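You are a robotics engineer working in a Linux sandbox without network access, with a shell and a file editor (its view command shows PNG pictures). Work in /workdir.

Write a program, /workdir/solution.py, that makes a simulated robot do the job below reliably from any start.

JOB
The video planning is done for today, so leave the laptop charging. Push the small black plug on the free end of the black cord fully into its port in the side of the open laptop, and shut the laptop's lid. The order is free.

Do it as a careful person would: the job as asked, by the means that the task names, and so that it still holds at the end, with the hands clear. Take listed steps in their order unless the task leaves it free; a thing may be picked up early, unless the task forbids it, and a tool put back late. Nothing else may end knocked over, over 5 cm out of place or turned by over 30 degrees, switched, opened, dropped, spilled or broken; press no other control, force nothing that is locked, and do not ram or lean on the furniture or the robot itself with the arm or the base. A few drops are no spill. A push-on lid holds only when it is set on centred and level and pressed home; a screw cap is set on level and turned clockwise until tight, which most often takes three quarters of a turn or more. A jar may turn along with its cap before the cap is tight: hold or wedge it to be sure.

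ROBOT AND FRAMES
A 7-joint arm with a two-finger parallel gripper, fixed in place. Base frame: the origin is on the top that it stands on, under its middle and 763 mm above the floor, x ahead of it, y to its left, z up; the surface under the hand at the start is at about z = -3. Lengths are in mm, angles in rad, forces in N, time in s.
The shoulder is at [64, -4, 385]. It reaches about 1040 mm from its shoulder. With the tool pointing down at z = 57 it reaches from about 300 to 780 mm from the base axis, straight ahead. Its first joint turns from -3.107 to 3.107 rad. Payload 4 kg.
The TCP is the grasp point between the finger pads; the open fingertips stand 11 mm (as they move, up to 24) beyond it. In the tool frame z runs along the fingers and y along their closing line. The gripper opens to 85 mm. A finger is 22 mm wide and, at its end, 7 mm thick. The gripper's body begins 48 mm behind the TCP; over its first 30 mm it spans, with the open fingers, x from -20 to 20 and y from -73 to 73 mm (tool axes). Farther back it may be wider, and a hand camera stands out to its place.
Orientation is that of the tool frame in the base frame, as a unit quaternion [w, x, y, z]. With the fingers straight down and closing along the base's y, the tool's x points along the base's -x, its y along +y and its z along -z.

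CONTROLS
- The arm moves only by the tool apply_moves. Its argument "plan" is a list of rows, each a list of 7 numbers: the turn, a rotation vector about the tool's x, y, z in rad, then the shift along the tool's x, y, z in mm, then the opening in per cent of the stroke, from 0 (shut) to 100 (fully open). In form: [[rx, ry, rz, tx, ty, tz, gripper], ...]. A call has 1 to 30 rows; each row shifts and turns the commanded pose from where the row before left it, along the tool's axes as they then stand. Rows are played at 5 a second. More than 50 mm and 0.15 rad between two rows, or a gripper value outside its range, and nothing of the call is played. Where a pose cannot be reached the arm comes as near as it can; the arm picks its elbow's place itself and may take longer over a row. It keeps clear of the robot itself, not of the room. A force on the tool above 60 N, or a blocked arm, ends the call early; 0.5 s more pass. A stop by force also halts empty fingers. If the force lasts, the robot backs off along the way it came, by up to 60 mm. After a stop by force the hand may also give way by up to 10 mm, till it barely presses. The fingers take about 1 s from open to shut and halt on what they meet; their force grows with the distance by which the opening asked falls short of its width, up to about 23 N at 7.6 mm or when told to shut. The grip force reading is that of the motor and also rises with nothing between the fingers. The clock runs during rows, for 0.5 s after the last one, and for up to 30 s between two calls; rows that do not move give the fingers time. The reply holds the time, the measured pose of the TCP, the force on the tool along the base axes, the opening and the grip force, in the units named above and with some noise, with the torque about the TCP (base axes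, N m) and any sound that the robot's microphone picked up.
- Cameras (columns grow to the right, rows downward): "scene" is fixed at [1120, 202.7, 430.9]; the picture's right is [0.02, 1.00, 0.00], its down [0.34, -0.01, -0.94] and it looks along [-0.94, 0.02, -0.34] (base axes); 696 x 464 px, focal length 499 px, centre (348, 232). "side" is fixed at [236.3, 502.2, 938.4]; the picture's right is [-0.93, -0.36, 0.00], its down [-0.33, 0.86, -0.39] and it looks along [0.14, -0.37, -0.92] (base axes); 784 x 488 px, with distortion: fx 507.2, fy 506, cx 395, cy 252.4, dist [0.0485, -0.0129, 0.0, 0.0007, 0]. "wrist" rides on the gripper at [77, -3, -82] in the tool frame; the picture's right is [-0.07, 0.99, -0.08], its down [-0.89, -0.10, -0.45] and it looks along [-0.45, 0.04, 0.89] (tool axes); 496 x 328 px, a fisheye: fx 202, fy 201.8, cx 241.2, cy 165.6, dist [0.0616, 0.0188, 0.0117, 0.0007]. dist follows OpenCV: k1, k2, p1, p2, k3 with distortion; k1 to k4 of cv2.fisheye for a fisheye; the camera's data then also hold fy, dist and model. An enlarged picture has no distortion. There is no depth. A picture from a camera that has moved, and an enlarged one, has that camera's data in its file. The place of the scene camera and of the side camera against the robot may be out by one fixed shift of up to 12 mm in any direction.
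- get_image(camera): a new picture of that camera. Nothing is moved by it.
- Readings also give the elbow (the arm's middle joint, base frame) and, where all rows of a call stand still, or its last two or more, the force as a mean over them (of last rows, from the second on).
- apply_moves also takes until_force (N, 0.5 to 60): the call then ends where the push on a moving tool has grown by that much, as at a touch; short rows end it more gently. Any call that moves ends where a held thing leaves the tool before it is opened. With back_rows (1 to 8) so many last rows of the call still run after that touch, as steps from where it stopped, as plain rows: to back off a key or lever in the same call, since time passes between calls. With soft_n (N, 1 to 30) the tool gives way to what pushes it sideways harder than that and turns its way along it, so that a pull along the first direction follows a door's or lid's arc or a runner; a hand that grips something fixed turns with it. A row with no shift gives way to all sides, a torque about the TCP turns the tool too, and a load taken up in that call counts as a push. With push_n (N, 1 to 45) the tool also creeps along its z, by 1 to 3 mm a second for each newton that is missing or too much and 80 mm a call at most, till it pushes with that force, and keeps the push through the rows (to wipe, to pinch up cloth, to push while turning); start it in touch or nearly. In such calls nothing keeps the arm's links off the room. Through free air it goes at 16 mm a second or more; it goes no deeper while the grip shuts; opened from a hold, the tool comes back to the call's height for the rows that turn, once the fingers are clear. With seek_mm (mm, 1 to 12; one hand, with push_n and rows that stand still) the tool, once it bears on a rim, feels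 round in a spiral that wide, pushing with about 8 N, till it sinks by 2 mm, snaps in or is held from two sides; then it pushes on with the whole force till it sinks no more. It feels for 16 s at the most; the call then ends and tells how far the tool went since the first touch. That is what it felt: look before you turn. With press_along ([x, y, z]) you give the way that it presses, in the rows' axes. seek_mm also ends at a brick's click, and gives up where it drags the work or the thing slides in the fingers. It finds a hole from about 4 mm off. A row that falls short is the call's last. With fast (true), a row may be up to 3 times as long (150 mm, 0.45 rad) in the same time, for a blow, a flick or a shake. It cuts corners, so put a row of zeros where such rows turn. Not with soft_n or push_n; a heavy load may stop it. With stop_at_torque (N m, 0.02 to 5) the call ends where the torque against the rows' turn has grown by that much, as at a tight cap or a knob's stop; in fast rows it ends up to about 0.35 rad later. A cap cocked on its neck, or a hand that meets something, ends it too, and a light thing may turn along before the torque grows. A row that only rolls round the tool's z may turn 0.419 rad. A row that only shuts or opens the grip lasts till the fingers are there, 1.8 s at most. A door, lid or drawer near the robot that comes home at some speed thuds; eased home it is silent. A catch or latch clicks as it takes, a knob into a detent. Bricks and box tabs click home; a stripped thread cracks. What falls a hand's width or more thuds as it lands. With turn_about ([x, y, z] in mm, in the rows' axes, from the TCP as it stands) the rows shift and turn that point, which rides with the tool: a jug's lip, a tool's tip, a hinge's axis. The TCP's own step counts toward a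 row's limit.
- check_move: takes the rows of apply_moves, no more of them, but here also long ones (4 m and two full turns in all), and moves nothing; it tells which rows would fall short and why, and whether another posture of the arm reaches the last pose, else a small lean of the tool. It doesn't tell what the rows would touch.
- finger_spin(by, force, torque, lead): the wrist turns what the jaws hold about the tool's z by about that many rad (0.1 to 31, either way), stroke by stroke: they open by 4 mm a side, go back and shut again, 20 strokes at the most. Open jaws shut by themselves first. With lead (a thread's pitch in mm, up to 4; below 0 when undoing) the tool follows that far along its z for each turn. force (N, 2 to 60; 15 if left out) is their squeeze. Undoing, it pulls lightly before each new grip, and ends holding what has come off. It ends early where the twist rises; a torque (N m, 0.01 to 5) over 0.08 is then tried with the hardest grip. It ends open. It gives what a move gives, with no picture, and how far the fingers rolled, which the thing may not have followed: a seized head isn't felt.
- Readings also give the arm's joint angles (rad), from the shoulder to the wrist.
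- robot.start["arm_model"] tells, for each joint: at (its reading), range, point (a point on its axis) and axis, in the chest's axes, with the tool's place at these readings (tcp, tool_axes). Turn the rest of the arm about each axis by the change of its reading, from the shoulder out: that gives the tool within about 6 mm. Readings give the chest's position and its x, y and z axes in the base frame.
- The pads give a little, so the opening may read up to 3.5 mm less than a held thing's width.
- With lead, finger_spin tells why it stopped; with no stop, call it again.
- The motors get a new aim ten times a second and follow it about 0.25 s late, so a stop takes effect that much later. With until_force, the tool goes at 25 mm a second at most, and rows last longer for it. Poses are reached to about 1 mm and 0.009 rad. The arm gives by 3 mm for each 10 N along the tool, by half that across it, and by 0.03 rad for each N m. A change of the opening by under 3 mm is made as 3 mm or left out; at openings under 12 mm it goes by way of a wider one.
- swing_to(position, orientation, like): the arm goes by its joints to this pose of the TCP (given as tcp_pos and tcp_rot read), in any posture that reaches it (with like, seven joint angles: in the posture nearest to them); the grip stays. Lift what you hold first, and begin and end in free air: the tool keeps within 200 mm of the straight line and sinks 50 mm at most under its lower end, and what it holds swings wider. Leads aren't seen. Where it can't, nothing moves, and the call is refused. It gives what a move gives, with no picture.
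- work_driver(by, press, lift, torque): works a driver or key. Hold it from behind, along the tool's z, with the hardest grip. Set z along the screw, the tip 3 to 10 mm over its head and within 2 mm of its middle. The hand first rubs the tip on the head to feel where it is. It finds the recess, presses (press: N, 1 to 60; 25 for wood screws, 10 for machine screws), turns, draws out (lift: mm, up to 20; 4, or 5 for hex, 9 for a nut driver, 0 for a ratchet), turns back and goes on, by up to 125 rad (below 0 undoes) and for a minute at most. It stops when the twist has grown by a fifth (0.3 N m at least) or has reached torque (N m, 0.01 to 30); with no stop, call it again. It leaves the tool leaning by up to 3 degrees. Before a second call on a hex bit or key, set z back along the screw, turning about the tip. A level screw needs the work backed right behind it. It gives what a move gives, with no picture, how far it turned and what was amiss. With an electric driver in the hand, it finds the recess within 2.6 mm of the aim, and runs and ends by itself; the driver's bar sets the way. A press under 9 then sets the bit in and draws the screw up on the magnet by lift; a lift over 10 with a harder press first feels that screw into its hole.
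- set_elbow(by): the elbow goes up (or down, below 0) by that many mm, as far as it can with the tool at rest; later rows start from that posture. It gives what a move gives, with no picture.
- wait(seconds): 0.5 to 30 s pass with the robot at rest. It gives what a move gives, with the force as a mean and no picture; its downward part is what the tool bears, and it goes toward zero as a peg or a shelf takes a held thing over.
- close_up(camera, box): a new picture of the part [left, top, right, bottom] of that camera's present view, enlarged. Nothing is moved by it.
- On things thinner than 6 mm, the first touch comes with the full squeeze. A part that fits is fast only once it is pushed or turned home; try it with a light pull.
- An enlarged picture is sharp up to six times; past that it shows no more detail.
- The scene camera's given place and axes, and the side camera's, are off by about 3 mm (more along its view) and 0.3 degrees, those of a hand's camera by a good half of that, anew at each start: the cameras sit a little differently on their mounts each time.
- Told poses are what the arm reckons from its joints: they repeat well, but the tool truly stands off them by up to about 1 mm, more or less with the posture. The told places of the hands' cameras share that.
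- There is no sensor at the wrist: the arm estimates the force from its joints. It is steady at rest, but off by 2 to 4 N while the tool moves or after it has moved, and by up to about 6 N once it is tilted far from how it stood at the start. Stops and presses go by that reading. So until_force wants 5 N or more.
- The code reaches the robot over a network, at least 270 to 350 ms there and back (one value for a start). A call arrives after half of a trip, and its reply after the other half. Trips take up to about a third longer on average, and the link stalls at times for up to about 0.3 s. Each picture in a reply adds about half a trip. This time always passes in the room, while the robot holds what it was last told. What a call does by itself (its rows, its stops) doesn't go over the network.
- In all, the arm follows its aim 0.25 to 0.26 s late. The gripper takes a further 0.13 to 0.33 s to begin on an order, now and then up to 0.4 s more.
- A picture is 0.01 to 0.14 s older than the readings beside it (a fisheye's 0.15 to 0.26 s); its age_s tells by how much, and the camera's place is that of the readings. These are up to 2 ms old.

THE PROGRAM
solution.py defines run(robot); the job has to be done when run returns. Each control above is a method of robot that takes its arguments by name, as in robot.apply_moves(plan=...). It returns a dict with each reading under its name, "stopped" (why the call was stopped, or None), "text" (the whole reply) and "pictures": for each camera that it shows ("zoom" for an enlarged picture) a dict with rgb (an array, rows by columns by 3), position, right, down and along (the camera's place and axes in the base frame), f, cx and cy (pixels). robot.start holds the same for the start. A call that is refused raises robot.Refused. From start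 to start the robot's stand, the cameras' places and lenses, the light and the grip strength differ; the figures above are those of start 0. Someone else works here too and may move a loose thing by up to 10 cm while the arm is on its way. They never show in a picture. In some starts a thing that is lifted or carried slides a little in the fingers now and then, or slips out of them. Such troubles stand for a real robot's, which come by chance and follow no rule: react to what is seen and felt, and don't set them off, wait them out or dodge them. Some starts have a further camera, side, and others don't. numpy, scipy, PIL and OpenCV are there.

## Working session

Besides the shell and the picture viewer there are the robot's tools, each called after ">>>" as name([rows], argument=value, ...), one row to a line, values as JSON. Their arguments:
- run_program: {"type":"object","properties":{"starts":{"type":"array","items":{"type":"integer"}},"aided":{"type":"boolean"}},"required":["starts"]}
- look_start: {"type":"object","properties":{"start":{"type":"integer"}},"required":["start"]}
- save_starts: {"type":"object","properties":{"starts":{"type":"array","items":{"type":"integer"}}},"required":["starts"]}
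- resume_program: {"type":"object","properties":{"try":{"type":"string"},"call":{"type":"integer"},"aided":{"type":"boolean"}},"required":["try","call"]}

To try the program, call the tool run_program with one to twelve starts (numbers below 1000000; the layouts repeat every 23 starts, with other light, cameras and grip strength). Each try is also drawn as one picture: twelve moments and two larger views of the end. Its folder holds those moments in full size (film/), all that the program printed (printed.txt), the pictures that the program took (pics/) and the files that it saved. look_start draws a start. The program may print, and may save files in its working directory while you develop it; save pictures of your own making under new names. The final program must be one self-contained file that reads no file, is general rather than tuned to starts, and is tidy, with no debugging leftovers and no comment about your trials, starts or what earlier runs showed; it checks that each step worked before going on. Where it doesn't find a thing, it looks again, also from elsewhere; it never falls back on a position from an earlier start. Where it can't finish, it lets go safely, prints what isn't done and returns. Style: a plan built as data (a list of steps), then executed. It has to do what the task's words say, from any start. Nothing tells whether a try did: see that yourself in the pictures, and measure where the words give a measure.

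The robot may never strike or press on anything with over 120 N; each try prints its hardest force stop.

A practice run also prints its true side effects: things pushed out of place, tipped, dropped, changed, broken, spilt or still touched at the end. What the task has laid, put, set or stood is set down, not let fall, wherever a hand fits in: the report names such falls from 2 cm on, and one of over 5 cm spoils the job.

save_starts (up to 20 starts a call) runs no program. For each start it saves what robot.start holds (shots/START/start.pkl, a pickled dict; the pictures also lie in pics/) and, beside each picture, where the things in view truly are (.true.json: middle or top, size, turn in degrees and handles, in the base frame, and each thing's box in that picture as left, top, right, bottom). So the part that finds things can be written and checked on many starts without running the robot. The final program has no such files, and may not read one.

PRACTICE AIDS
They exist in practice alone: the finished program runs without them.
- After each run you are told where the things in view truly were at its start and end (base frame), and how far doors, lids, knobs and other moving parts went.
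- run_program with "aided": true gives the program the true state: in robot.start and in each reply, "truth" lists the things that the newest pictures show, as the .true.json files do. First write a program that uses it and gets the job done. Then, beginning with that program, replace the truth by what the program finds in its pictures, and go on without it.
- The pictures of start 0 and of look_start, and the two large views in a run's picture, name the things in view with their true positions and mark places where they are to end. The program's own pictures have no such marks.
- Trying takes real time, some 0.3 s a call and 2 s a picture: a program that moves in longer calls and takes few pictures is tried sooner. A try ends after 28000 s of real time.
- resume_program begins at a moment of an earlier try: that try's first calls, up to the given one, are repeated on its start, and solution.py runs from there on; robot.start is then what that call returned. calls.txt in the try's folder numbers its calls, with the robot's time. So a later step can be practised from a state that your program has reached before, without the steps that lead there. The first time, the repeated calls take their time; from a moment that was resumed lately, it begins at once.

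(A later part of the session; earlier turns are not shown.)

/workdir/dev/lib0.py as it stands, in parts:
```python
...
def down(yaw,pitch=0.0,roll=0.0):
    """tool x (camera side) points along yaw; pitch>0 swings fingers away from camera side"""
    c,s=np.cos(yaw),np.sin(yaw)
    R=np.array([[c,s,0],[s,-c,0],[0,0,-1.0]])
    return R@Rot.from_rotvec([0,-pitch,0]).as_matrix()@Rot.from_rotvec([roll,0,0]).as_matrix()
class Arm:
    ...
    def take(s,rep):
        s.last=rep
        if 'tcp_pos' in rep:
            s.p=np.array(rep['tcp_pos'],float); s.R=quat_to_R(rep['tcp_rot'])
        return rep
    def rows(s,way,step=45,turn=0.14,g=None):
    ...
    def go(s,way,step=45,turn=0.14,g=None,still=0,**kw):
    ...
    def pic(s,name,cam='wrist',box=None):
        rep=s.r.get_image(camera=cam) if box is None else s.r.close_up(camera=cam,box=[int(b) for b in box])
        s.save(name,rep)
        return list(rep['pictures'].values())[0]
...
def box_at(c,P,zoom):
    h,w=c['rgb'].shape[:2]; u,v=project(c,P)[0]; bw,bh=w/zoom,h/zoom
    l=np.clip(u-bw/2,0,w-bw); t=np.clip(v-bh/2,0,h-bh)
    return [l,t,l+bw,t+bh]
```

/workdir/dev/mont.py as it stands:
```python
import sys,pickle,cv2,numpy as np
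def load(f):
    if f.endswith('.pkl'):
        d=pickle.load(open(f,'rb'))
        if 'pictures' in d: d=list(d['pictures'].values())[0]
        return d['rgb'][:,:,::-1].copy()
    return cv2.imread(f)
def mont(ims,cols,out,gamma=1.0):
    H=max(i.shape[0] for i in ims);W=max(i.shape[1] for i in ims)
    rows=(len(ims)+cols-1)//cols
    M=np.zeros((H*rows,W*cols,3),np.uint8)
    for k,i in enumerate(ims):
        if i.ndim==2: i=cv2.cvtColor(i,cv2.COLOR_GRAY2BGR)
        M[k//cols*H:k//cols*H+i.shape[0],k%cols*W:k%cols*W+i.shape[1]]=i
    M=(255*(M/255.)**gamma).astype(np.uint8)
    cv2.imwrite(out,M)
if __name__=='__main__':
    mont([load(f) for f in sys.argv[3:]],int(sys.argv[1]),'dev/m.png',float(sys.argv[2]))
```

>>> run_program(starts=[0], aided=true)

```text
start 0: the program ran to its end; ended at 52 s after 40 calls; force stops 0; side effects: none; picture: runs/004_start0/film.png
truly, at the start (base frame, mm): charging plug middle [601.0, 286.0, 2.0], turned 122.0 degrees; laptop lid middle [328.0, 447.0, 88.0], turned to 127.4 degrees (shut 0.0, open 127.0); sealed resin bottle middle [435.0, 6.0, 72.0], turned 69.0 degrees; sealed hardener bottle middle [578.0, 50.0, 72.0], turned 12.0 degrees; usb stick middle [599.0, 200.0, 1.0], turned 26.0 degrees; trackpad middle [336.0, 217.0, 7.0], slid to -0.0 (shut 0.0, open 1.0)
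truly, at the end (base frame, mm): charging plug middle [499.0, 340.0, 2.0], turned 85.0 degrees; laptop charging port middle [475.0, 340.0, 4.0], turned 92.0 degrees; laptop lid middle [319.0, 447.0, 88.0], turned to 127.4 degrees (shut 0.0, open 127.0); left bracket key middle [414.0, 331.0, 8.0], slid to -0.0 (shut 0.0, open 1.0); equals key middle [423.0, 350.0, 8.0], slid to -0.0 (shut 0.0, open 1.0); right bracket key middle [433.0, 332.0, 8.0], slid to -0.0 (shut 0.0, open 1.0); minus key middle [404.0, 349.0, 8.0], slid to -0.0 (shut 0.0, open 1.0); quote key middle [420.0, 313.0, 8.0], slid to -0.0 (shut 0.0, open 1.0); p key middle [395.0, 330.0, 8.0], slid to -0.0 (shut 0.0, open 1.0); volume down key middle [413.0, 363.0, 8.0], slid to -0.0 (shut 0.0, open 1.0); backspace key middle [447.0, 351.0, 8.0], slid to -0.0 (shut 0.0, open 1.0); volume up key middle [432.0, 364.0, 8.0], slid to -0.0 (shut 0.0, open 1.0); backslash key middle [452.0, 333.0, 8.0], slid to -0.0 (shut 0.0, open 1.0); semicolon key middle [401.0, 312.0, 8.0], slid to -0.0 (shut 0.0, open 1.0); enter key middle [446.0, 314.0, 8.0], slid to -0.0 (shut 0.0, open 1.0); mute key middle [394.0, 363.0, 8.0], slid to -0.0 (shut 0.0, open 1.0)
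truly, parts that move: laptop lid turns from 0 (shut) to 127 (open) degrees: 127.4 at the start, 127.4 to 127.4 on the way, 127.4 at the end; trackpad slides from 0 (shut) to 1 (open) mm: -0 at the start, -0 to -0 on the way, -0 at the end; right arrow key slides from 0 (shut) to 1 (open) mm: -0 at the start, -0 to -0 on the way, -0 at the end; right shift key slides from 0 (shut) to 1 (open) mm: -0 at the start, -0 to -0 on the way, -0 at the end; enter key slides from 0 (shut) to 1 (open) mm: -0 at the start, -0 to -0 on the way, -0 at the end; backslash key slides from 0 (shut) to 1 (open) mm: -0 at the start, -0 to -0 on the way, -0 at the end; down arrow key slides from 0 (shut) to 1 (open) mm: -0 at the start, -0 to -0 on the way, -0 at the end; up arrow key slides from 0 (shut) to 1 (open) mm: -0 at the start, -0 to -0 on the way, -0 at the end
3.0]}
    laptop charging port {'centre': [480.0, 340.0, 4.0], 'yaw': 92.0, 'tilt': 90, 'foot_top_z': [1.0, 7.0]}
go [495.  339.4  25.4] at [504.5 339.2  29.6] rot err [0.008 0.022 0.003] F [14.6, 0.3, -1.2] w 10.9 22.9 j [0.873, 1.08, 0.391, 1.464, -0.55, 0.681, -0.215] None []
[0.04, -0.05, -0.15] None
    charging plug {'centre': [503.0, 339.0, 8.0], 'yaw': 92.0, 'tilt': 89, 'foot_top_z': [3.0, 14.0]}
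    laptop charging port {'centre': [479.0, 340.0, 4.0], 'yaw': 92.0, 'tilt': 90, 'foot_top_z': [1.0, 7.0]}
go [493.  339.3  25.4] at [504.  339.4  29.9] rot err [0.01  0.024 0.005] F [15.6, 0.4, -0.5] w 10.9 22.6 j [0.874, 1.079, 0.391, 1.47, -0.55, 0.675, -0.215] None []
[0.12, -0.16, -0.03] None
    charging plug {'centre': [503.0, 339.0, 8.0], 'yaw': 92.0, 'tilt': 89, 'foot_top_z': [3.0, 14.0]}
    laptop charging port {'centre': [478.0, 340.0, 4.0], 'yaw': 92.0, 'tilt': 90, 'foot_top_z': [1.0, 7.0]}
go [491.  339.3  25.4] at [500.3 339.4  29.9] rot err [0.008 0.02  0.003] F [13.7, 0.4, 0.0] w 10.9 22.7 j [0.878, 1.077, 0.389, 1.477, -0.552, 0.675, -0.215] None []
[-0.05, -0.07, -0.11] None
    charging plug {'centre': [499.0, 340.0, 9.0], 'yaw': 92.0, 'tilt': 89, 'foot_top_z': [3.0, 14.0]}
    laptop charging port {'centre': [475.0, 340.0, 4.0], 'yaw': 92.0, 'tilt': 90, 'foot_top_z': [1.0, 7.0]}
time_s: 45.4
tcp_pos: [500.3, 339.4, 29.9]
tcp_rot: [-0.004, 1.0, 0.016, 0.01]
contact_force: [13.7, 0.4, 0.0]
mean force: [14.08, 0.58, -0.05]
wrist_torque: [-0.05, -0.07, -0.11]
grip_width: 10.9
gripper_force: 22.7
joint angles: [0.878, 1.077, 0.389, 1.477, -0.552, 0.675, -0.215]
elbow: [301.9, 282.0, 582.0]
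joints allow a turn about the tool's z of: [3.142, -4.363]
chest position: [-0.1, 0.1, 384.8]
chest axes: [[1.0, 0.0, 0.0], [0.0, 1.0, 0.0], [0.0, 0.0, 1.0]]
go [491.  339.3  25.4] at [500.4 339.5  29.8] rot err [0.008 0.022 0.003] F [1.3, 0.2, -1.0] w 29.9 0.0 j [0.878, 1.077, 0.387, 1.478, -0.55, 0.674, -0.215] None []
go [491.  339.3  65.4] at [490.4 339.1  66. ] rot err [0.006 0.002 0.003] F [0.2, -0.1, -1.0] w 29.9 0.0 j [0.892, 1.005, 0.405, 1.496, -0.522, 0.744, -0.236] None []
go [421.  336.8  85.4] at [419.9 337.6  86. ] rot err [0.006 0.    0.001] F [0.8, -0.6, -0.2] w 29.9 0.1 j [0.995, 0.888, 0.393, 1.71, -0.527, 0.644, -0.272] None []
    charging plug {'centre': [499.0, 340.0, 2.0], 'yaw': 85.0, 'tilt': 90, 'foot_top_z': [-3.0, 7.0]}
    laptop charging port {'centre': [475.0, 340.0, 4.0], 'yaw': 92.0, 'tilt': 90, 'foot_top_z': [1.0, 7.0]}
```

```bash
cd /workdir; grep -v -e chest -e elbow -e 'joint' runs/004_start0/printed.txt | sed -e 's/ j \[.*//' -e "s/'tilt.*//" | cut -c1-200 | head -70;  F=$(for n in b_z c c_z d_z e_z2 e_z5 f_z h_z; do echo runs/004_start0/$n.pkl; done); python3 dev/mont.py 4 0.7 $F
```

```text
time_s: 6.8
tcp_pos: [560.0, 279.6, 329.4]
tcp_rot: [-0.002, 1.0, 0.0, -0.002]
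contact_force: [0.6, -1.9, -0.7]
wrist_torque: [0.02, 0.0, 0.13]
grip_width: 85.3
gripper_force: 0.0
    charging plug {'centre': [601.0, 286.0, 2.0], 'yaw': 122.0, 
    laptop lid {'centre': [328.0, 447.0, 88.0], 'axis': [-1.0, -0.04, 0.0], 'pivot': [330.0, 379.0, 8.0], 'now': 127.4}
go [533.7 341.1  54. ] at [533.4 341.3  54.3] rot err [-0.002 -0.    -0.002] F [0.0, 0.0, -0.9] w 85.3 0.0
    laptop charging port {'centre': [483.0, 339.0, 4.0], 'yaw': 92.0, 
rel 151.2790251504789 -46.08314821624892
go [602.7 287.1  52. ] at [602.8 286.7  52.1] rot err [-0.004 -0.001 -0.003] F [0.1, 0.0, -0.6] w 29.1 0.1
go [602.7 287.1  30. ] at [602.4 287.2  30.4] rot err [-0.004 -0.001 -0.001] F [0.6, -0.8, -0.6] w 29.1 0.1
go [602.7 287.1  12. ] at [603.1 286.7  21.3] rot err [-0.004 -0.001 -0.003] F [0.4, 0.0, 1.2] w 29.6 0.1
time_s: 17.2
tcp_pos: [603.1, 286.7, 21.3]
tcp_rot: [0.002, 0.961, 0.277, 0.0]
contact_force: [0.4, 0.0, 1.2]
wrist_torque: [0.08, 0.12, 0.05]
grip_width: 29.6
gripper_force: 0.1
stopped in row 7: the force on the tool changed by as much as was asked; the commanded pose now lies on the row's line, as far along as the tool got
time_s: 18.6
tcp_pos: [603.2, 286.8, 21.4]
tcp_rot: [0.002, 0.961, 0.277, 0.0]
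contact_force: [0.4, 0.3, 1.0]
mean force: [0.38, 0.12, 1.12]
wrist_torque: [0.04, 0.1, 0.06]
grip_width: 29.1
gripper_force: 0.1
go [602.7 287.1  23.4] at [602.  287.6  23.6] rot err [ 0.003  0.005 -0.001] F [-0.4, -1.1, -0.5] w 29.1 0.0
go [602.7 287.1  23.4] at [602.1 287.8  23.4] rot err [ 0.003  0.005 -0.001] F [-0.3, -1.5, -0.7] w 10.9 23.0
go [602.7 287.1  48.4] at [602.1 287.2  48.8] rot err [ 0.003  0.003 -0.001] F [-0.2, -0.6, -2.0] w 10.9 23.0
go [528.  340.6  48.4] at [526.8 341.6  49.2] rot err [ 0.004 -0.002  0.001] F [0.9, -1.0, 0.2] w 10.9 22.6
go [515.  340.1  25.4] at [514.7 340.5  25.7] rot err [ 0.002 -0.004 -0.001] F [-0.1, -0.9, 0.3] w 10.9 22.6
    charging plug {'centre': [513.0, 341.0, 4.0], 'yaw': 92.0, 
go [513.  340.   25.4] at [512.4 341.3  25.6] rot err [ 0.004 -0.004  0.001] F [0.4, -1.5, -0.4] w 10.9 22.6
[0.19, 0.1, -0.11] None
    charging plug {'centre': [510.0, 341.0, 4.0], 'yaw': 92.0, 
    laptop charging port {'centre': [483.0, 339.0, 4.0], 'yaw': 92.0, 
go [511.  340.   25.4] at [510.2 341.1  25.6] rot err [ 0.004 -0.004  0.001] F [0.4, -0.4, -1.3] w 10.9 23.4
[0.05, 0.1, -0.24] None
    charging plug {'centre': [508.0, 341.0, 4.0], 'yaw': 92.0, 
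    laptop charging port {'centre': [483.0, 339.0, 4.0], 'yaw': 92.0, 
go [509.  339.9  25.4] at [508.5 340.   24.9] rot err [ 0.002 -0.004 -0.001] F [1.2, -1.4, -3.3] w 10.9 22.9
[-0.09, 0.07, -0.07] None
    charging plug {'centre': [507.0, 340.0, 3.0], 'yaw': 92.0, 
    laptop charging port {'centre': [483.0, 339.0, 4.0], 'yaw': 92.0, 
go [507.  339.8  25.4] at [508.7 340.3  26.1] rot err [0.006 0.006 0.003] F [3.1, 0.0, -1.0] w 10.9 22.7
[0.11, -0.01, 0.02] None
    charging plug {'centre': [507.0, 340.0, 5.0], 'yaw': 92.0, 
    laptop charging port {'centre': [483.0, 339.0, 4.0], 'yaw': 92.0, 
go [505.  339.8  25.4] at [508.6 340.   26.5] rot err [0.006 0.01  0.003] F [6.0, 0.2, -1.9] w 10.9 22.8
[0.25, -0.12, -0.15] None
    charging plug {'centre': [507.0, 340.0, 5.0], 'yaw': 92.0, 
    laptop charging port {'centre': [483.0, 339.0, 4.0], 'yaw': 92.0, 
go [503.  339.7  25.4] at [508.5 340.   26.6] rot err [0.008 0.014 0.003] F [8.6, 0.6, -2.1] w 10.9 22.7
[0.28, -0.19, -0.17] None
    charging plug {'centre': [507.0, 340.0, 5.0], 'yaw': 92.0, 
    laptop charging port {'centre': [483.0, 339.0, 4.0], 'yaw': 92.0, 
go [501.  339.6  25.4] at [508.4 339.8  26.8] rot err [0.008 0.02  0.003] F [11.1, 0.9, -2.9] w 10.9 23.1
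[0.22, -0.17, -0.18] None
    charging plug {'centre': [507.0, 340.0, 6.0], 'yaw': 92.0, 
    laptop charging port {'centre': [483.0, 339.0, 4.0], 'yaw': 92.0, 
go [499.  339.6  25.4] at [507.2 339.7  28.2] rot err [0.008 0.02  0.003] F [11.8, 0.1, -2.4] w 10.9 22.6
[0.17, -0.19, -0.16] None
    charging plug {'centre': [506.0, 340.0, 7.0], 'yaw': 92.0, 
    laptop charging port {'centre': [482.0, 339.0, 4.0], 'yaw': 92.0, 
go [497.  339.5  25.4] at [506.  339.4  28.9] rot err [0.008 0.02  0.003] F [13.1, -0.4, -1.6] w 10.9 22.8
```

View /workdir/dev/m.png

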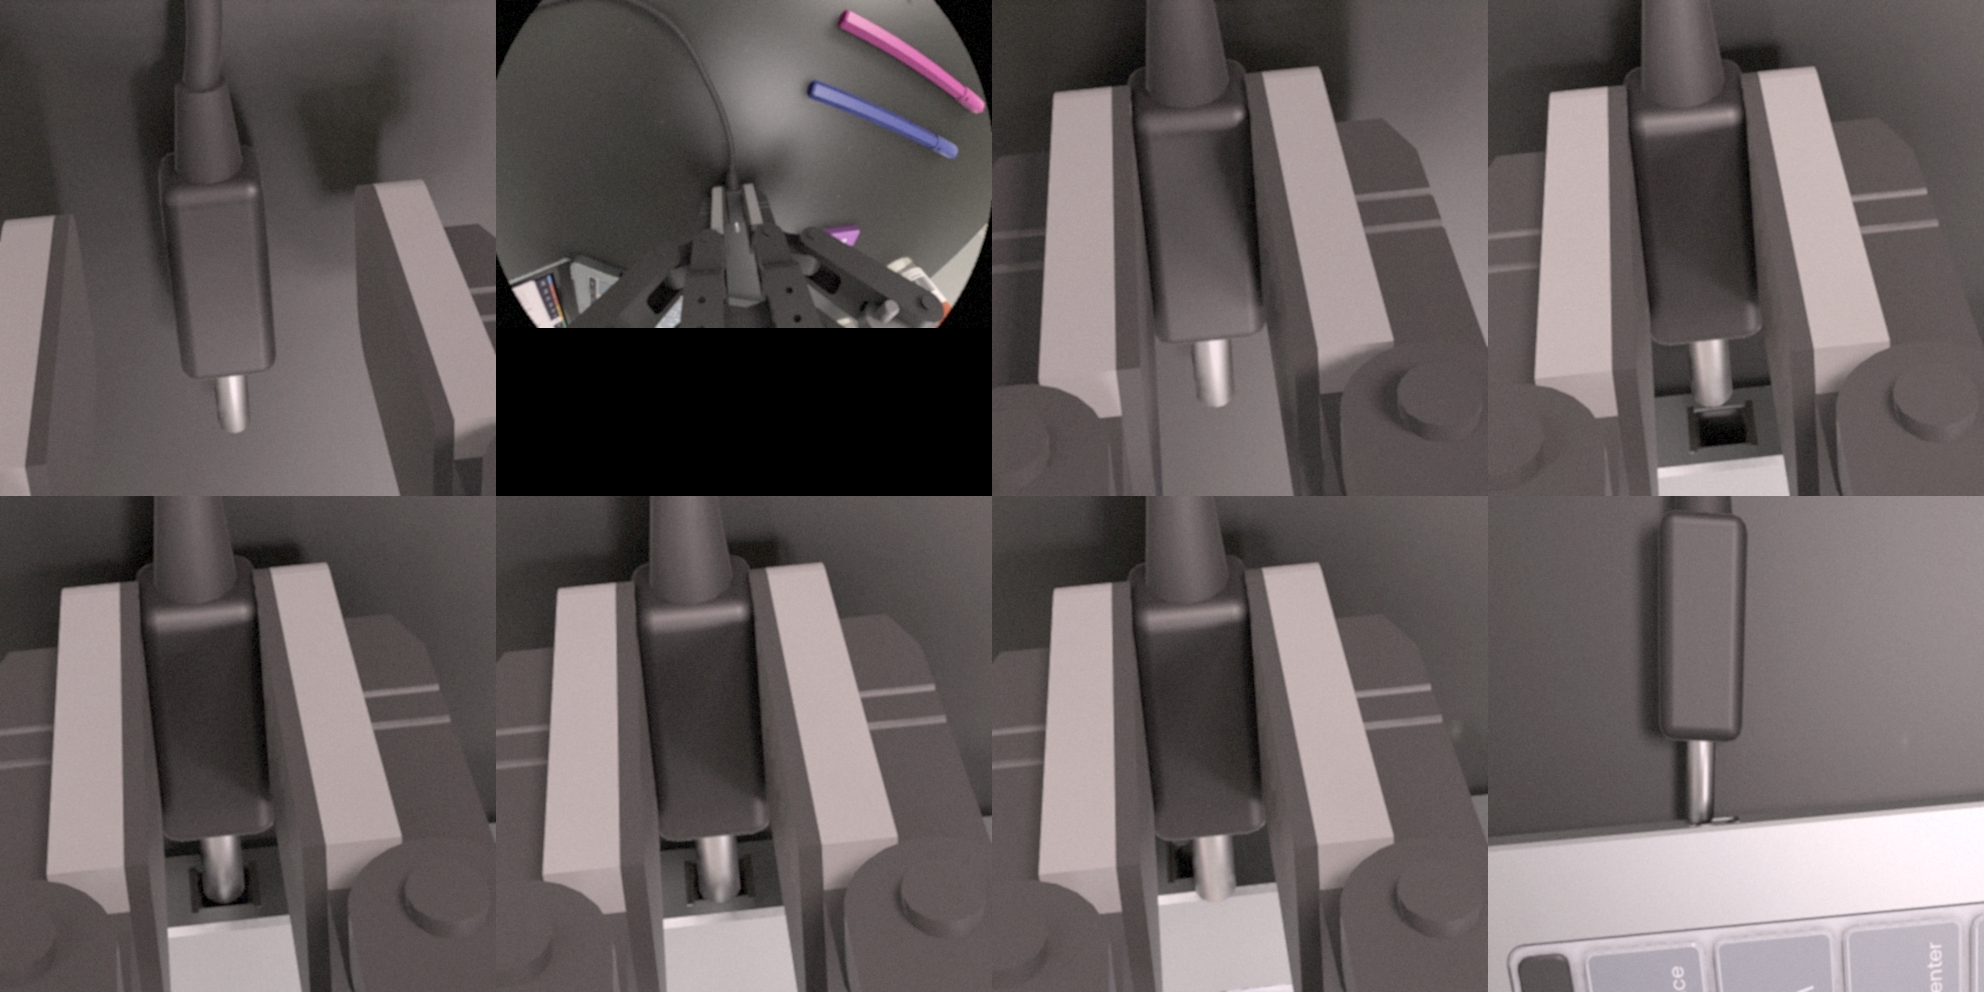

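```bash
cd /workdir; sed -n 10,24p runs/004_start0/calls.txt; python3 - <<'E'
import sys; sys.path.insert(0,'dev')
from mont import *
ims=[cv2.resize(load(f'runs/004_start0/{n}.pkl')[320:480,150:310],None,fx=4,fy=4,interpolation=cv2.INTER_CUBIC) for n in ['d_z','e_z2','e_z5']]
mont(ims,3,'dev/m.png',0.6)
E
cat > dev/e3.py <<'E'
def tr(rep):
    T={t['name']:t for t in rep['truth']}
    return [T[n]['centre'] for n in('charging plug','laptop charging port') if n in T]
def run(robot):
    A=Arm(robot); A.g=0
    def mv(rows,**kw):
        rep=A.take(robot.apply_moves(plan=[[0,0,0,*r,0] for r in rows],**kw))
        tip=A.p+A.R@[-25,0,21.5]
        print(rows[0],len(rows),np.round(R0.T@(A.p-p0),2),np.round(R0.T@(tip-t0),2),rep['contact_force'],rep['stopped'],rep['time_s'],tr(rep)); return rep
    p0,R0=A.p.copy(),A.R.copy(); t0=A.p+A.R@[-25,0,21.5]
    for k in range(2): mv([[0,0,0]])
    for k in range(5): mv([[0,0.2,0]])
    for k in range(5): mv([[0,-0.2,0]])
    for k in range(5): mv([[0,0,-0.2]])
    for k in range(5): mv([[0,0,0.2]])
    for k in range(8): mv([[0.5,0,0]])
    for k in range(8): mv([[-0.5,0,0]])
    for k in range(4): mv([[-1,0,0]])
    rep=mv([[0,0,0]]*10,push_n=10,seek_mm=3,press_along=[-1,0,0]); print(rep['text'].split('chest axes')[1])
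    box=box_at(A.pic('c'),A.p+A.R@[-8,0,19],7)
    A.pic('c_z',box=box)
E
cat dev/lib0.py dev/e3.py > solution.py
```

```text
10 17.2 s apply_moves
11 18.6 s wait
12 19.6 s apply_moves
13 21.6 s apply_moves
14 21.9 s get_image
15 22.4 s close_up
16 23.8 s apply_moves
17 25.6 s apply_moves
18 26.9 s apply_moves
19 27.2 s close_up
20 28.8 s apply_moves
21 30.2 s apply_moves
22 31.6 s apply_moves
23 32.0 s close_up
24 33.6 s apply_moves
```

View /workdir/dev/m.png

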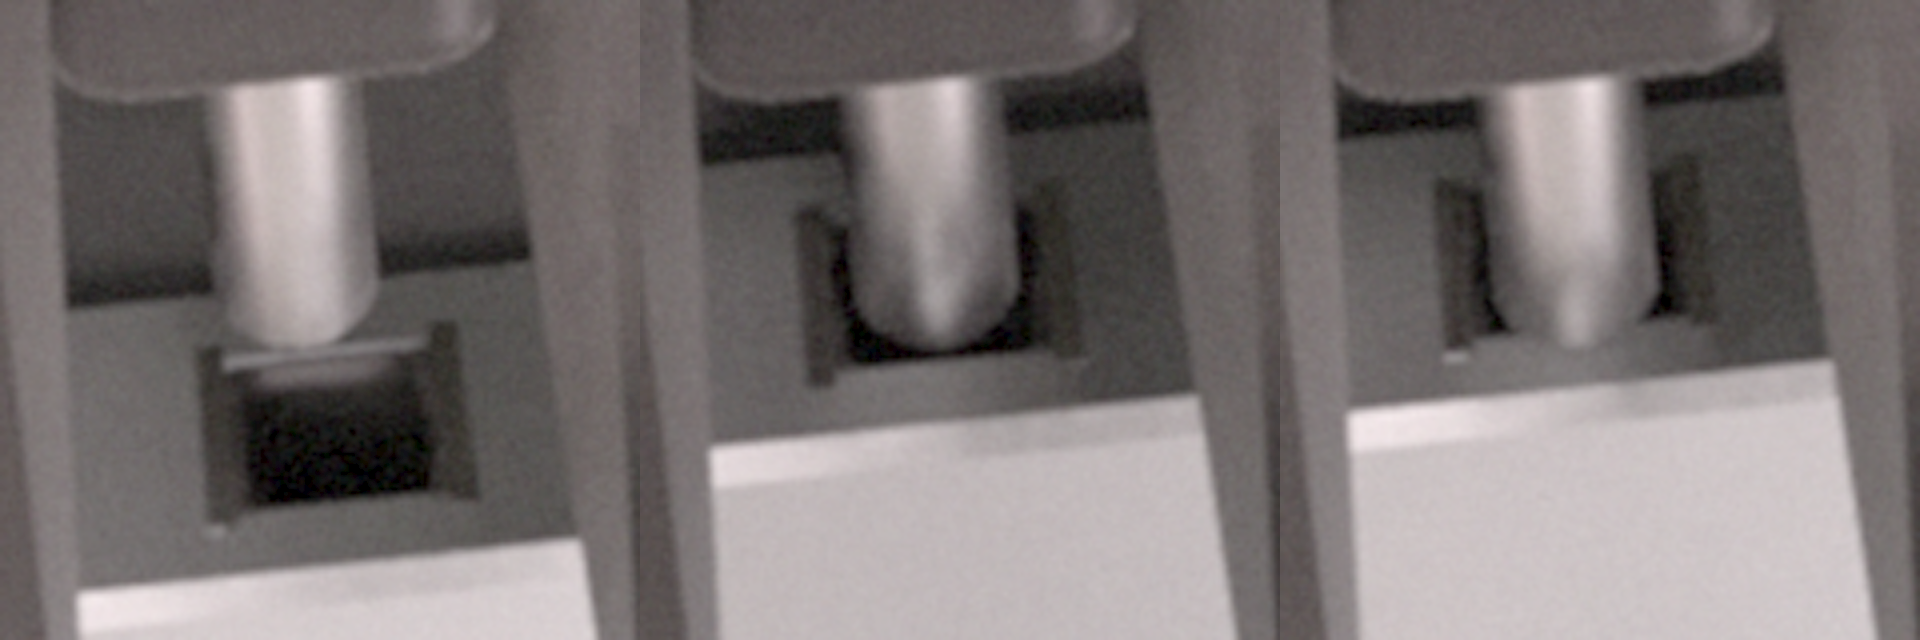

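>>> resume_program(try="runs/004_start0", call=18, aided=true)

```text
start 0: the program ran to its end; ended at 75 s after 45 calls; force stops 0; side effects: charging plug is still touched; picture: runs/005_start0/film.png
truly, at the start (base frame, mm): charging plug middle [601.0, 286.0, 2.0], turned 122.0 degrees; laptop lid middle [328.0, 447.0, 88.0], turned to 127.4 degrees (shut 0.0, open 127.0); sealed resin bottle middle [435.0, 6.0, 72.0], turned 69.0 degrees; sealed hardener bottle middle [578.0, 50.0, 72.0], turned 12.0 degrees; usb stick middle [599.0, 200.0, 1.0], turned 26.0 degrees; trackpad middle [336.0, 217.0, 7.0], slid to -0.0 (shut 0.0, open 1.0)
truly, at the end (base frame, mm): charging plug middle [497.0, 340.0, 4.0], turned 92.0 degrees; laptop lid middle [328.0, 447.0, 88.0], turned to 127.4 degrees (shut 0.0, open 127.0); backslash key middle [460.0, 332.0, 8.0], slid to -0.0 (shut 0.0, open 1.0); backspace key middle [455.0, 350.0, 8.0], slid to -0.0 (shut 0.0, open 1.0); power key middle [459.0, 364.0, 8.0], slid to -0.0 (shut 0.0, open 1.0); enter key middle [454.0, 313.0, 8.0], slid to -0.0 (shut 0.0, open 1.0); right bracket key middle [441.0, 331.0, 8.0], slid to -0.0 (shut 0.0, open 1.0); volume up key middle [440.0, 364.0, 8.0], slid to -0.0 (shut 0.0, open 1.0); right shift key middle [450.0, 294.0, 8.0], slid to -0.0 (shut 0.0, open 1.0); equals key middle [431.0, 349.0, 8.0], slid to -0.0 (shut 0.0, open 1.0); right arrow key middle [462.0, 276.0, 8.0], slid to -0.0 (shut 0.0, open 1.0); quote key middle [428.0, 312.0, 8.0], slid to -0.0 (shut 0.0, open 1.0); left bracket key middle [422.0, 330.0, 8.0], slid to -0.0 (shut 0.0, open 1.0); volume down key middle [421.0, 363.0, 8.0], slid to -0.0 (shut 0.0, open 1.0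); up arrow key middle [443.0, 280.0, 8.0], slid to -0.0 (shut 0.0, open 1.0); minus key middle [412.0, 349.0, 8.0], slid to -0.0 (shut 0.0, open 1.0)
truly, parts that move: laptop lid turns from 0 (shut) to 127 (open) degrees: 127.4 at the start, 127.4 to 127.4 on the way, 127.4 at the end; trackpad slides from 0 (shut) to 1 (open) mm: -0 at the start, -0 to -0 on the way, -0 at the end; right arrow key slides from 0 (shut) to 1 (open) mm: -0 at the start, -0 to -0 on the way, -0 at the end; right shift key slides from 0 (shut) to 1 (open) mm: -0 at the start, -0 to -0 on the way, -0 at the end; enter key slides from 0 (shut) to 1 (open) mm: -0 at the start, -0 to -0 on the way, -0 at the end; backslash key slides from 0 (shut) to 1 (open) mm: -0 at the start, -0 to -0 on the way, -0 at the end; down arrow key slides from 0 (shut) to 1 (open) mm: -0 at the start, -0 to -0 on the way, -0 at the end; up arrow key slides from 0 (shut) to 1 (open) mm: -0 at the start, -0 to -0 on the way, -0 at the end
, 341.0, 4.0]]
[0.5, 0, 0] 1 [-0.38 -0.61  0.4 ] [-0.38 -0.71  0.4 ] [-0.3, -1.2, -0.1] None 50.7 [[512.0, 341.0, 4.0]]
[0.5, 0, 0] 1 [ 0.82 -0.37  0.3 ] [ 0.82 -0.46  0.3 ] [-0.5, -0.7, -0.9] None 51.8 [[514.0, 341.0, 4.0]]
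[0.5, 0, 0] 1 [ 0.72 -0.47  0.2 ] [ 0.72 -0.57  0.2 ] [-0.7, -0.6, -1.0] None 52.7 [[513.0, 341.0, 4.0]]
[0.5, 0, 0] 1 [ 1.61 -0.14  0.39] [ 1.57 -0.24  0.34] [-0.6, -0.8, -0.1] None 53.7 [[515.0, 341.0, 4.0]]
[0.5, 0, 0] 1 [ 1.61 -0.24  0.29] [ 1.61 -0.33  0.29] [-0.7, -0.9, -0.1] None 54.7 [[514.0, 341.0, 4.0]]
[0.5, 0, 0] 1 [ 2.61 -0.2   0.79] [ 2.57 -0.3   0.74] [-0.4, -0.3, -0.2] None 55.8 [[515.0, 341.0, 4.0]]
[0.5, 0, 0] 1 [ 2.71 -0.3  -0.41] [ 2.71 -0.4  -0.41] [-0.8, -0.3, -0.7] None 56.9 [[516.0, 341.0, 5.0]]
[0.5, 0, 0] 1 [ 3.8   0.14 -0.12] [ 3.75  0.09 -0.17] [-1.4, 0.0, -0.2] None 57.9 [[517.0, 341.0, 5.0]]
[-0.5, 0, 0] 1 [ 3.8  -0.06 -0.21] [ 3.8  -0.16 -0.21] [-1.3, 0.0, -0.2] None 59.0 [[516.0, 341.0, 5.0]]
[-0.5, 0, 0] 1 [ 2.71 -0.2  -0.51] [ 2.71 -0.3  -0.51] [-0.6, -0.7, 0.2] None 60.0 [[515.0, 341.0, 5.0]]
[-0.5, 0, 0] 1 [ 2.8  -0.   -0.41] [ 2.8  -0.09 -0.41] [-0.5, -0.9, 0.2] None 61.0 [[515.0, 341.0, 5.0]]
[-0.5, 0, 0] 1 [ 1.52 -0.45 -0.11] [ 1.52 -0.54 -0.1 ] [-0.4, -0.3, -0.2] None 62.1 [[514.0, 341.0, 5.0]]
[-0.5, 0, 0] 1 [ 1.61 -0.34 -0.01] [ 1.61 -0.44 -0.  ] [-0.7, -0.4, -0.4] None 63.1 [[514.0, 341.0, 5.0]]
[-0.5, 0, 0] 1 [ 0.52 -0.48 -0.  ] [ 0.52 -0.57 -0.  ] [0.1, -0.5, 0.4] None 64.1 [[513.0, 341.0, 5.0]]
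[-0.5, 0, 0] 1 [ 0.61 -0.38 -0.  ] [ 0.61 -0.47 -0.  ] [0.2, -0.8, 0.3] None 65.1 [[513.0, 341.0, 5.0]]
[-0.5, 0, 0] 1 [-0.59 -0.42 -0.1 ] [-0.58 -0.51 -0.1 ] [0.2, -0.8, 0.2] None 66.2 [[512.0, 341.0, 5.0]]
[-1, 0, 0] 1 [-1.59 -0.36  0.11] [-1.63 -0.45  0.06] [0.4, -0.5, 0.3] None 67.2 [[511.0, 341.0, 4.0]]
[-1, 0, 0] 1 [-2.52  0.41  0.11] [-2.56  0.32  0.06] [0.8, -0.5, 0.0] None 68.2 [[510.0, 340.0, 4.0]]
[-1, 0, 0] 1 [-3.51  0.07 -0.09] [-3.55 -0.02 -0.14] [0.4, -0.8, -0.6] None 69.3 [[509.0, 340.0, 4.0]]
[-1, 0, 0] 1 [-4.41  0.14 -0.08] [-4.45  0.05 -0.13] [0.2, -0.4, -0.5] None 70.3 [[508.0, 340.0, 4.0]]
[0, 0, 0] 10 [-17.03   0.69   0.27] [-16.2    0.44   1.2 ] [1.9, -1.0, 0.0] stopped in row 10: it sank and bears again, or is held from two sides; the commanded pose is now the measured one 74.1 [[497.0, 340.0, 4.0]]
: [[1.0, 0.0, 0.0], [0.0, 1.0, 0.0], [0.0, 0.0, 1.0]]
heard: snap
stopped in row 10: it sank and bears again, or is held from two sides; the commanded pose is now the measured one
```

```bash
cd /workdir; head -22 runs/005_start0/printed.txt | cut -c1-110; python3 - <<'E'
import sys,pickle; sys.path.insert(0,'dev')
from mont import *
mont([load('runs/005_start0/c_z.pkl')],1,'dev/m.png',0.7)
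E
```

```text
[0, 0, 0] 1 [-0.38 -0.41  0.1 ] [-0.38 -0.51  0.1 ] [-0.4, -0.7, 0.1] None 27.9 [[512.0, 341.0, 4.0]]
[0, 0, 0] 1 [-0.38 -0.41  0.1 ] [-0.38 -0.51  0.1 ] [-0.5, -0.9, -0.2] None 28.9 [[512.0, 341.0, 4.0]]
[0, 0.2, 0] 1 [-0.38 -0.41  0.1 ] [-0.38 -0.51  0.1 ] [-0.5, -0.9, 0.0] None 29.9 [[512.0, 341.0, 4.0]]
[0, 0.2, 0] 1 [-0.53  0.88  0.3 ] [-0.57  0.79  0.25] [0.1, 0.1, 0.0] None 30.9 [[512.0, 340.0, 4.0]]
[0, 0.2, 0] 1 [-0.42  0.69  0.1 ] [-0.42  0.59  0.1 ] [0.2, -0.1, -0.1] None 32.0 [[512.0, 340.0, 4.0]]
[0, 0.2, 0] 1 [-0.52  0.68  0.1 ] [-0.52  0.59  0.1 ] [0.1, 0.1, -0.2] None 33.1 [[512.0, 340.0, 4.0]]
[0, 0.2, 0] 1 [-0.52  0.68  0.1 ] [-0.52  0.59  0.1 ] [0.1, 0.1, 0.1] None 34.1 [[512.0, 340.0, 4.0]]
[0, -0.2, 0] 1 [-0.52  0.68  0.1 ] [-0.52  0.59  0.1 ] [0.4, -0.1, -0.1] None 35.1 [[512.0, 340.0, 4.0]]
[0, -0.2, 0] 1 [-0.52  0.68  0.1 ] [-0.52  0.59  0.1 ] [0.0, 0.0, -0.1] None 36.1 [[512.0, 340.0, 4.0]]
[0, -0.2, 0] 1 [-0.52  0.68  0.1 ] [-0.52  0.59  0.1 ] [0.3, 0.1, 0.0] None 37.2 [[512.0, 340.0, 4.0]]
[0, -0.2, 0] 1 [-0.52  0.68  0.1 ] [-0.52  0.59  0.1 ] [0.2, 0.0, -0.1] None 38.2 [[512.0, 340.0, 4.0]]
[0, -0.2, 0] 1 [-0.38 -0.61  0.3 ] [-0.38 -0.71  0.3 ] [-0.1, -1.3, -0.5] None 39.2 [[512.0, 341.0, 4.0]]
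[0, 0, -0.2] 1 [-0.38 -0.51  0.3 ] [-0.38 -0.61  0.3 ] [-0.4, -1.1, -0.5] None 40.3 [[512.0, 341.0, 4.0]]
[0, 0, -0.2] 1 [-0.29 -0.51 -1.  ] [-0.28 -0.61 -1.  ] [-0.3, -1.3, -0.3] None 41.3 [[512.0, 341.0, 5.0]]
[0, 0, -0.2] 1 [-0.28 -0.51 -0.8 ] [-0.28 -0.61 -0.8 ] [-0.2, -1.0, -0.4] None 42.4 [[512.0, 341.0, 5.0]]
[0, 0, -0.2] 1 [-0.28 -0.51 -0.8 ] [-0.28 -0.61 -0.8 ] [-0.2, -1.2, -0.5] None 43.5 [[512.0, 341.0, 5.0]]
[0, 0, -0.2] 1 [-0.29 -0.51 -0.9 ] [-0.28 -0.61 -0.9 ] [-0.4, -1.1, -0.4] None 44.6 [[512.0, 341.0, 5.0]]
[0, 0, 0.2] 1 [-0.29 -0.51 -0.9 ] [-0.28 -0.61 -0.9 ] [-0.3, -1.2, -0.5] None 45.6 [[512.0, 341.0, 5.0]]
[0, 0, 0.2] 1 [-0.28 -0.51 -0.8 ] [-0.28 -0.61 -0.8 ] [-0.5, -1.4, -0.5] None 46.6 [[512.0, 341.0, 5.0]]
[0, 0, 0.2] 1 [-0.29 -0.51 -0.9 ] [-0.28 -0.61 -0.9 ] [-0.2, -1.2, -0.3] None 47.7 [[512.0, 341.0, 5.0]]
[0, 0, 0.2] 1 [-0.29 -0.51 -0.9 ] [-0.28 -0.61 -0.9 ] [-0.3, -1.4, -0.5] None 48.7 [[512.0, 341.0, 5.0]]
[0, 0, 0.2] 1 [-0.38 -0.51  0.6 ] [-0.42 -0.61  0.55] [-0.1, -1.3, -0.1] None 49.8 [[512.0, 341.0, 4.0]]
```

View /workdir/dev/m.png

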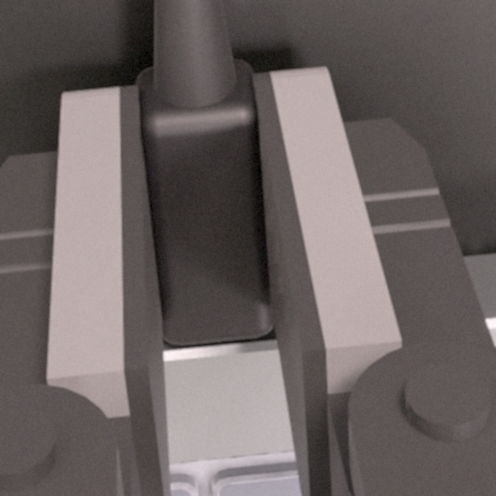

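```bash
cd /workdir; tail -3 runs/005_start0/calls.txt
cat > dev/e4.py <<'E'
def tr(rep):
    T={t['name']:t for t in rep['truth']}
    return [(T[n]['centre'] if 'plug' in n else (T[n]['now'],T[n]['pivot'])) for n in('charging plug','laptop lid') if n in T]
def run(robot):
    A=Arm(robot); A.g=0
    piv=np.array([330,379,8.]); ly=0.04; ax=np.array([np.cos(ly),np.sin(ly),0]); back=np.cross([0,0,1],ax); up=np.array([0,0,1.])
    port=piv+ax*152-back*46+[0,0,-4]
    A.go([],g=35,still=1)
    A.go([(A.cp+[0,0,50],down(ly))])
    A.go([(A.cp-ax*85,down(ly))]); c=A.pic('h'); A.pic('h_z',box=box_at(c,port+ax*10,6))
    R=down(ly+np.pi/2)
    at=lambda a,r: piv+ax*30+r*(-back*np.cos(np.radians(a))+up*np.sin(np.radians(a)))
    A.go([(A.cp+[60,-20,100],down(ly)),(A.cp+[60,0,220],down(ly)),(at(127,212)+back*35+up*110,R)],g=0)
    c=A.pic('i'); A.pic('i_z',box=box_at(c,at(127,212),2))
    A.go([(at(127,212)+back*35+up*0,R)])
    for a in [127,124,120,110,100,90,80,70,60,50,40,30,20,15,10,6,3,1,0,-1]:
        if a>=90: p=at(a,212)+back*16-up*25+up*24
        else:
            n=back*np.sin(np.radians(a))+up*np.cos(np.radians(a))
            p=at(a,187)+n*5+back*11+up*24
        rep=A.go([(p,R)],step=12); print(a,tr(rep),rep.get('heard'))
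        if a in(90,40): A.pic('j%d'%a)
    rep=A.go([(A.cp+[0,0,150],R)]); print(tr(rep))
    A.go([(port+ax*-65+up*100,down(ly))],g=100); c=A.pic('k'); A.pic('k_z',box=box_at(c,port+ax*10,6))
    A.go([(port+ax*30-back*60+up*50,down(ly,0.4))],g=100); c=A.pic('l'); A.pic('l_z',box=box_at(c,port-back*60,2))
E
cat dev/lib0.py dev/e4.py > solution.py
```

```text
61 74.1 s apply_moves
62 74.5 s get_image
63 75.0 s close_up
```

>>> resume_program(try="runs/005_start0", call=61, aided=true)

```text
start 0: the program ran to its end; ended at 122 s after 38 calls; force stops 0; side effects: none; picture: runs/006_start0/film.png
truly, at the start (base frame, mm): charging plug middle [601.0, 286.0, 2.0], turned 122.0 degrees; laptop lid middle [328.0, 447.0, 88.0], turned to 127.4 degrees (shut 0.0, open 127.0); sealed resin bottle middle [435.0, 6.0, 72.0], turned 69.0 degrees; sealed hardener bottle middle [578.0, 50.0, 72.0], turned 12.0 degrees; usb stick middle [599.0, 200.0, 1.0], turned 26.0 degrees; trackpad middle [336.0, 217.0, 7.0], slid to -0.0 (shut 0.0, open 1.0)
truly, at the end (base frame, mm): charging plug middle [497.0, 340.0, 4.0], turned 92.0 degrees; laptop lid middle [334.0, 274.0, 13.0], turned to -0.0 degrees (shut 0.0, open 127.0); right arrow key middle [462.0, 276.0, 8.0], slid to -0.0 (shut 0.0, open 1.0); right shift key middle [450.0, 294.0, 8.0], slid to -0.0 (shut 0.0, open 1.0); enter key middle [454.0, 313.0, 8.0], slid to -0.0 (shut 0.0, open 1.0); up arrow key middle [443.0, 280.0, 8.0], slid to -0.0 (shut 0.0, open 1.0); down arrow key middle [443.0, 271.0, 8.0], slid to -0.0 (shut 0.0, open 1.0); backslash key middle [460.0, 332.0, 8.0], slid to -0.0 (shut 0.0, open 1.0); right bracket key middle [441.0, 331.0, 8.0], slid to -0.0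 (shut 0.0, open 1.0); left arrow key middle [424.0, 275.0, 8.0], slid to -0.0 (shut 0.0, open 1.0); backspace key middle [455.0, 350.0, 8.0], slid to -0.0 (shut 0.0, open 1.0); quote key middle [428.0, 312.0, 8.0], slid to -0.0 (shut 0.0, open 1.0); slash key middle [419.0, 293.0, 8.0], slid to -0.0 (shut 0.0, open 1.0); power key middle [459.0, 364.0, 8.0], slid to -0.0 (shut 0.0, open 1.0); left bracket key middle [422.0, 330.0, 8.0], slid to -0.0 (shut 0.0, open 1.0); equals key middle [431.0, 349.0, 8.0], slid to -0.0 (shut 0.0, open 1.0)
truly, parts that move: laptop lid turns from 0 (shut) to 127 (open) degrees: 127.4 at the start, -0 to 127.4 on the way, -0 at the end; trackpad slides from 0 (shut) to 1 (open) mm: -0 at the start, -0 to -0 on the way, -0 at the end; backslash key slides from 0 (shut) to 1 (open) mm: -0 at the start, -0 to -0 on the way, -0 at the end; power key slides from 0 (shut) to 1 (open) mm: -0 at the start, -0 to -0 on the way, -0 at the end; backspace key slides from 0 (shut) to 1 (open) mm: -0 at the start, -0 to -0 on the way, -0 at the end; enter key slides from 0 (shut) to 1 (open) mm: -0 at the start, -0 to -0 on the way, -0 at the end; right bracket key slides from 0 (shut) to 1 (open) mm: -0 at the start, -0 to -0 on the way, -0 at the end; volume up key slides from 0 (shut) to 1 (open) mm: -0 at the start, -0 to -0 on the way, -0 at the end
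1.5] w 0.0 18.0 j [0.7, 0.634, 0.077, 2.07, -0.106, 0.44, 1.065] None []
30 [[497.0, 340.0, 4.0], (29.1, [330.0, 379.0, 8.0])] None
go [366.5 217.3 100.7] at [365.7 217.   99.8] rot err [-0.003 -0.     0.006] F [0.0, -0.7, 0.5] w 0.0 17.6 j [0.661, 0.7, 0.066, 2.108, -0.129, 0.335, 1.117] None []
20 [[497.0, 340.0, 4.0], (19.0, [330.0, 379.0, 8.0])] None
go [366.7 212.   85.2] at [366.  211.2  84.4] rot err [-0.003 -0.     0.003] F [-0.1, 0.3, 1.6] w 0.0 17.5 j [0.639, 0.738, 0.052, 2.121, -0.126, 0.284, 1.127] None []
15 [[497.0, 340.0, 4.0], (11.3, [330.0, 379.0, 8.0])] None
go [366.9 208.   69.4] at [365.9 207.5  68.9] rot err [ 0.    -0.     0.003] F [0.4, -0.4, 0.4] w 0.0 17.9 j [0.623, 0.778, 0.042, 2.126, -0.124, 0.237, 1.134] None []
10 [[497.0, 340.0, 4.0], (-0.0, [330.0, 379.0, 8.0])] click
go [367.  205.9  56.5] at [366.9 205.1  55.8] rot err [ 0.    -0.     0.003] F [0.2, -0.2, 1.3] w 0.0 17.8 j [0.611, 0.815, 0.033, 2.126, -0.12, 0.202, 1.138] None []
6 [[497.0, 340.0, 4.0], (-0.0, [330.0, 379.0, 8.0])] None
go [367.  204.9  46.8] at [367.  204.1  45.9] rot err [-0.003 -0.     0.003] F [0.6, 0.4, 0.8] w 0.0 17.7 j [0.606, 0.841, 0.028, 2.126, -0.12, 0.175, 1.14] None []
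3 [[497.0, 340.0, 4.0], (-0.0, [330.0, 379.0, 8.0])] None
go [367.  204.5  40.3] at [367.1 204.2  40.2] rot err [-0.003 -0.     0.003] F [0.2, -0.3, 0.2] w 0.0 18.2 j [0.602, 0.857, 0.026, 2.126, -0.119, 0.159, 1.138] None []
1 [[497.0, 340.0, 4.0], (-0.0, [330.0, 379.0, 8.0])] None
go [367.  204.3  37. ] at [367.3 203.9  39.3] rot err [-0.003 -0.     0.006] F [-1.1, -1.3, 6.4] w 0.0 13.4 j [0.6, 0.859, 0.024, 2.126, -0.119, 0.155, 1.138] None []
0 [[497.0, 340.0, 4.0], (-0.0, [330.0, 379.0, 8.0])] None
go [367.  204.3  33.7] at [367.2 203.9  39.2] rot err [-0.003 -0.     0.006] F [-1.3, -2.6, 14.7] w 0.0 12.8 j [0.602, 0.859, 0.026, 2.128, -0.117, 0.152, 1.136] None []
-1 [[497.0, 340.0, 4.0], (-0.0, [330.0, 379.0, 8.0])] None
go [367.  204.3 183.7] at [366.8 204.  183.4] rot err [-0.001  0.001  0.003] F [0.1, -0.8, -1.6] w 0.0 18.1 j [0.663, 0.485, 0.108, 2.084, -0.093, 0.574, 1.117] None []
[[497.0, 340.0, 4.0], (-0.0, [330.0, 379.0, 8.0])]
go [418.8 336.5 104. ] at [418.9 336.3 103.7] rot err [ 0.    -0.004  0.   ] F [-0.1, -2.7, 0.3] w 85.3 0.1 j [1.056, 0.873, 0.494, 1.707, -0.588, 0.719, -0.216] None []
go [516.1 280.4  54. ] at [516.3 279.5  54.1] rot err [ 0.002 -0.003 -0.001] F [-0.8, 0.1, -0.5] w 85.3 0.1 j [0.585, 1.227, 0.312, 1.019, -0.454, 1.339, -0.178] None []
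```

```bash
cd /workdir; head -27 runs/006_start0/printed.txt | sed -e 's/rot err.*F/F/' -e 's/ w .*//' | paste - - | cut -c1-200;  F=$(for n in h_z i j90 k k_z l_z; do echo runs/006_start0/$n.pkl; done); python3 dev/mont.py 3 0.7 $F
```

```text
go [497.9 339.3  25.4] at [497.8 339.3  25.3] F [0.8, -1.1, 0.2]	go [497.9 339.3  75.4] at [497.4 339.1  75.7] F [0.0, -0.2, -0.3]
go [413.  335.9  75.4] at [412.5 335.8  75.9] F [1.0, -1.5, 0.0]	go [353.5 542.7 287.3] at [353.4 542.6 287. ] F [0.5, -0.9, 0.1]
go [353.5 542.7 177.3] at [353.5 542.2 177.1] F [0.1, -0.4, 0.6]	go [354.2 523.7 176.3] at [353.8 523.9 175.5] F [-0.4, 1.3, -1.7]
127 [[497.0, 340.0, 4.0], (127.4, [330.0, 379.0, 8.0])] None	go [354.6 514.6 182.8] at [354.4 515.5 182.1] F [-0.7, 2.6, -2.8]
124 [[497.0, 340.0, 4.0], (124.5, [330.0, 379.0, 8.0])] None	go [355.1 502.1 190.6] at [354.7 502.7 190.7] F [0.0, 4.1, -0.6]
120 [[497.0, 340.0, 4.0], (120.2, [330.0, 379.0, 8.0])] None	go [356.4 468.6 206.2] at [355.8 469.4 208. ] F [-1.2, 3.7, 0.7]
110 [[497.0, 340.0, 4.0], (110.1, [330.0, 379.0, 8.0])] None	go [357.9 433.  215.8] at [357.4 432.4 215.7] F [-0.6, 3.1, 0.4]
100 [[497.0, 340.0, 4.0], (99.5, [330.0, 379.0, 8.0])] None	go [359.3 396.2 219. ] at [358.9 395.8 218.1] F [0.1, 3.2, -1.6]
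90 [[497.0, 340.0, 4.0], (89.4, [330.0, 379.0, 8.0])] None	go [360.6 363.7 217. ] at [360.2 363.7 215.7] F [-0.3, 2.2, 0.4]
80 [[497.0, 340.0, 4.0], (79.4, [330.0, 379.0, 8.0])] None	go [361.9 332.  209.4] at [361.4 331.7 209.2] F [0.1, 1.1, 0.6]
70 [[497.0, 340.0, 4.0], (69.3, [330.0, 379.0, 8.0])] None	go [363.1 302.1 196.4] at [362.5 301.9 196.2] F [0.1, 2.1, -0.4]
60 [[497.0, 340.0, 4.0], (59.2, [330.0, 379.0, 8.0])] None	go [364.2 274.9 178.5] at [363.6 274.2 177.9] F [-0.3, 1.3, -0.3]
50 [[497.0, 340.0, 4.0], (49.1, [330.0, 379.0, 8.0])] None	go [365.1 251.3 156. ] at [364.4 250.9 155.3] F [-0.7, 0.6, 0.9]
40 [[497.0, 340.0, 4.0], (39.1, [330.0, 379.0, 8.0])] None	
```

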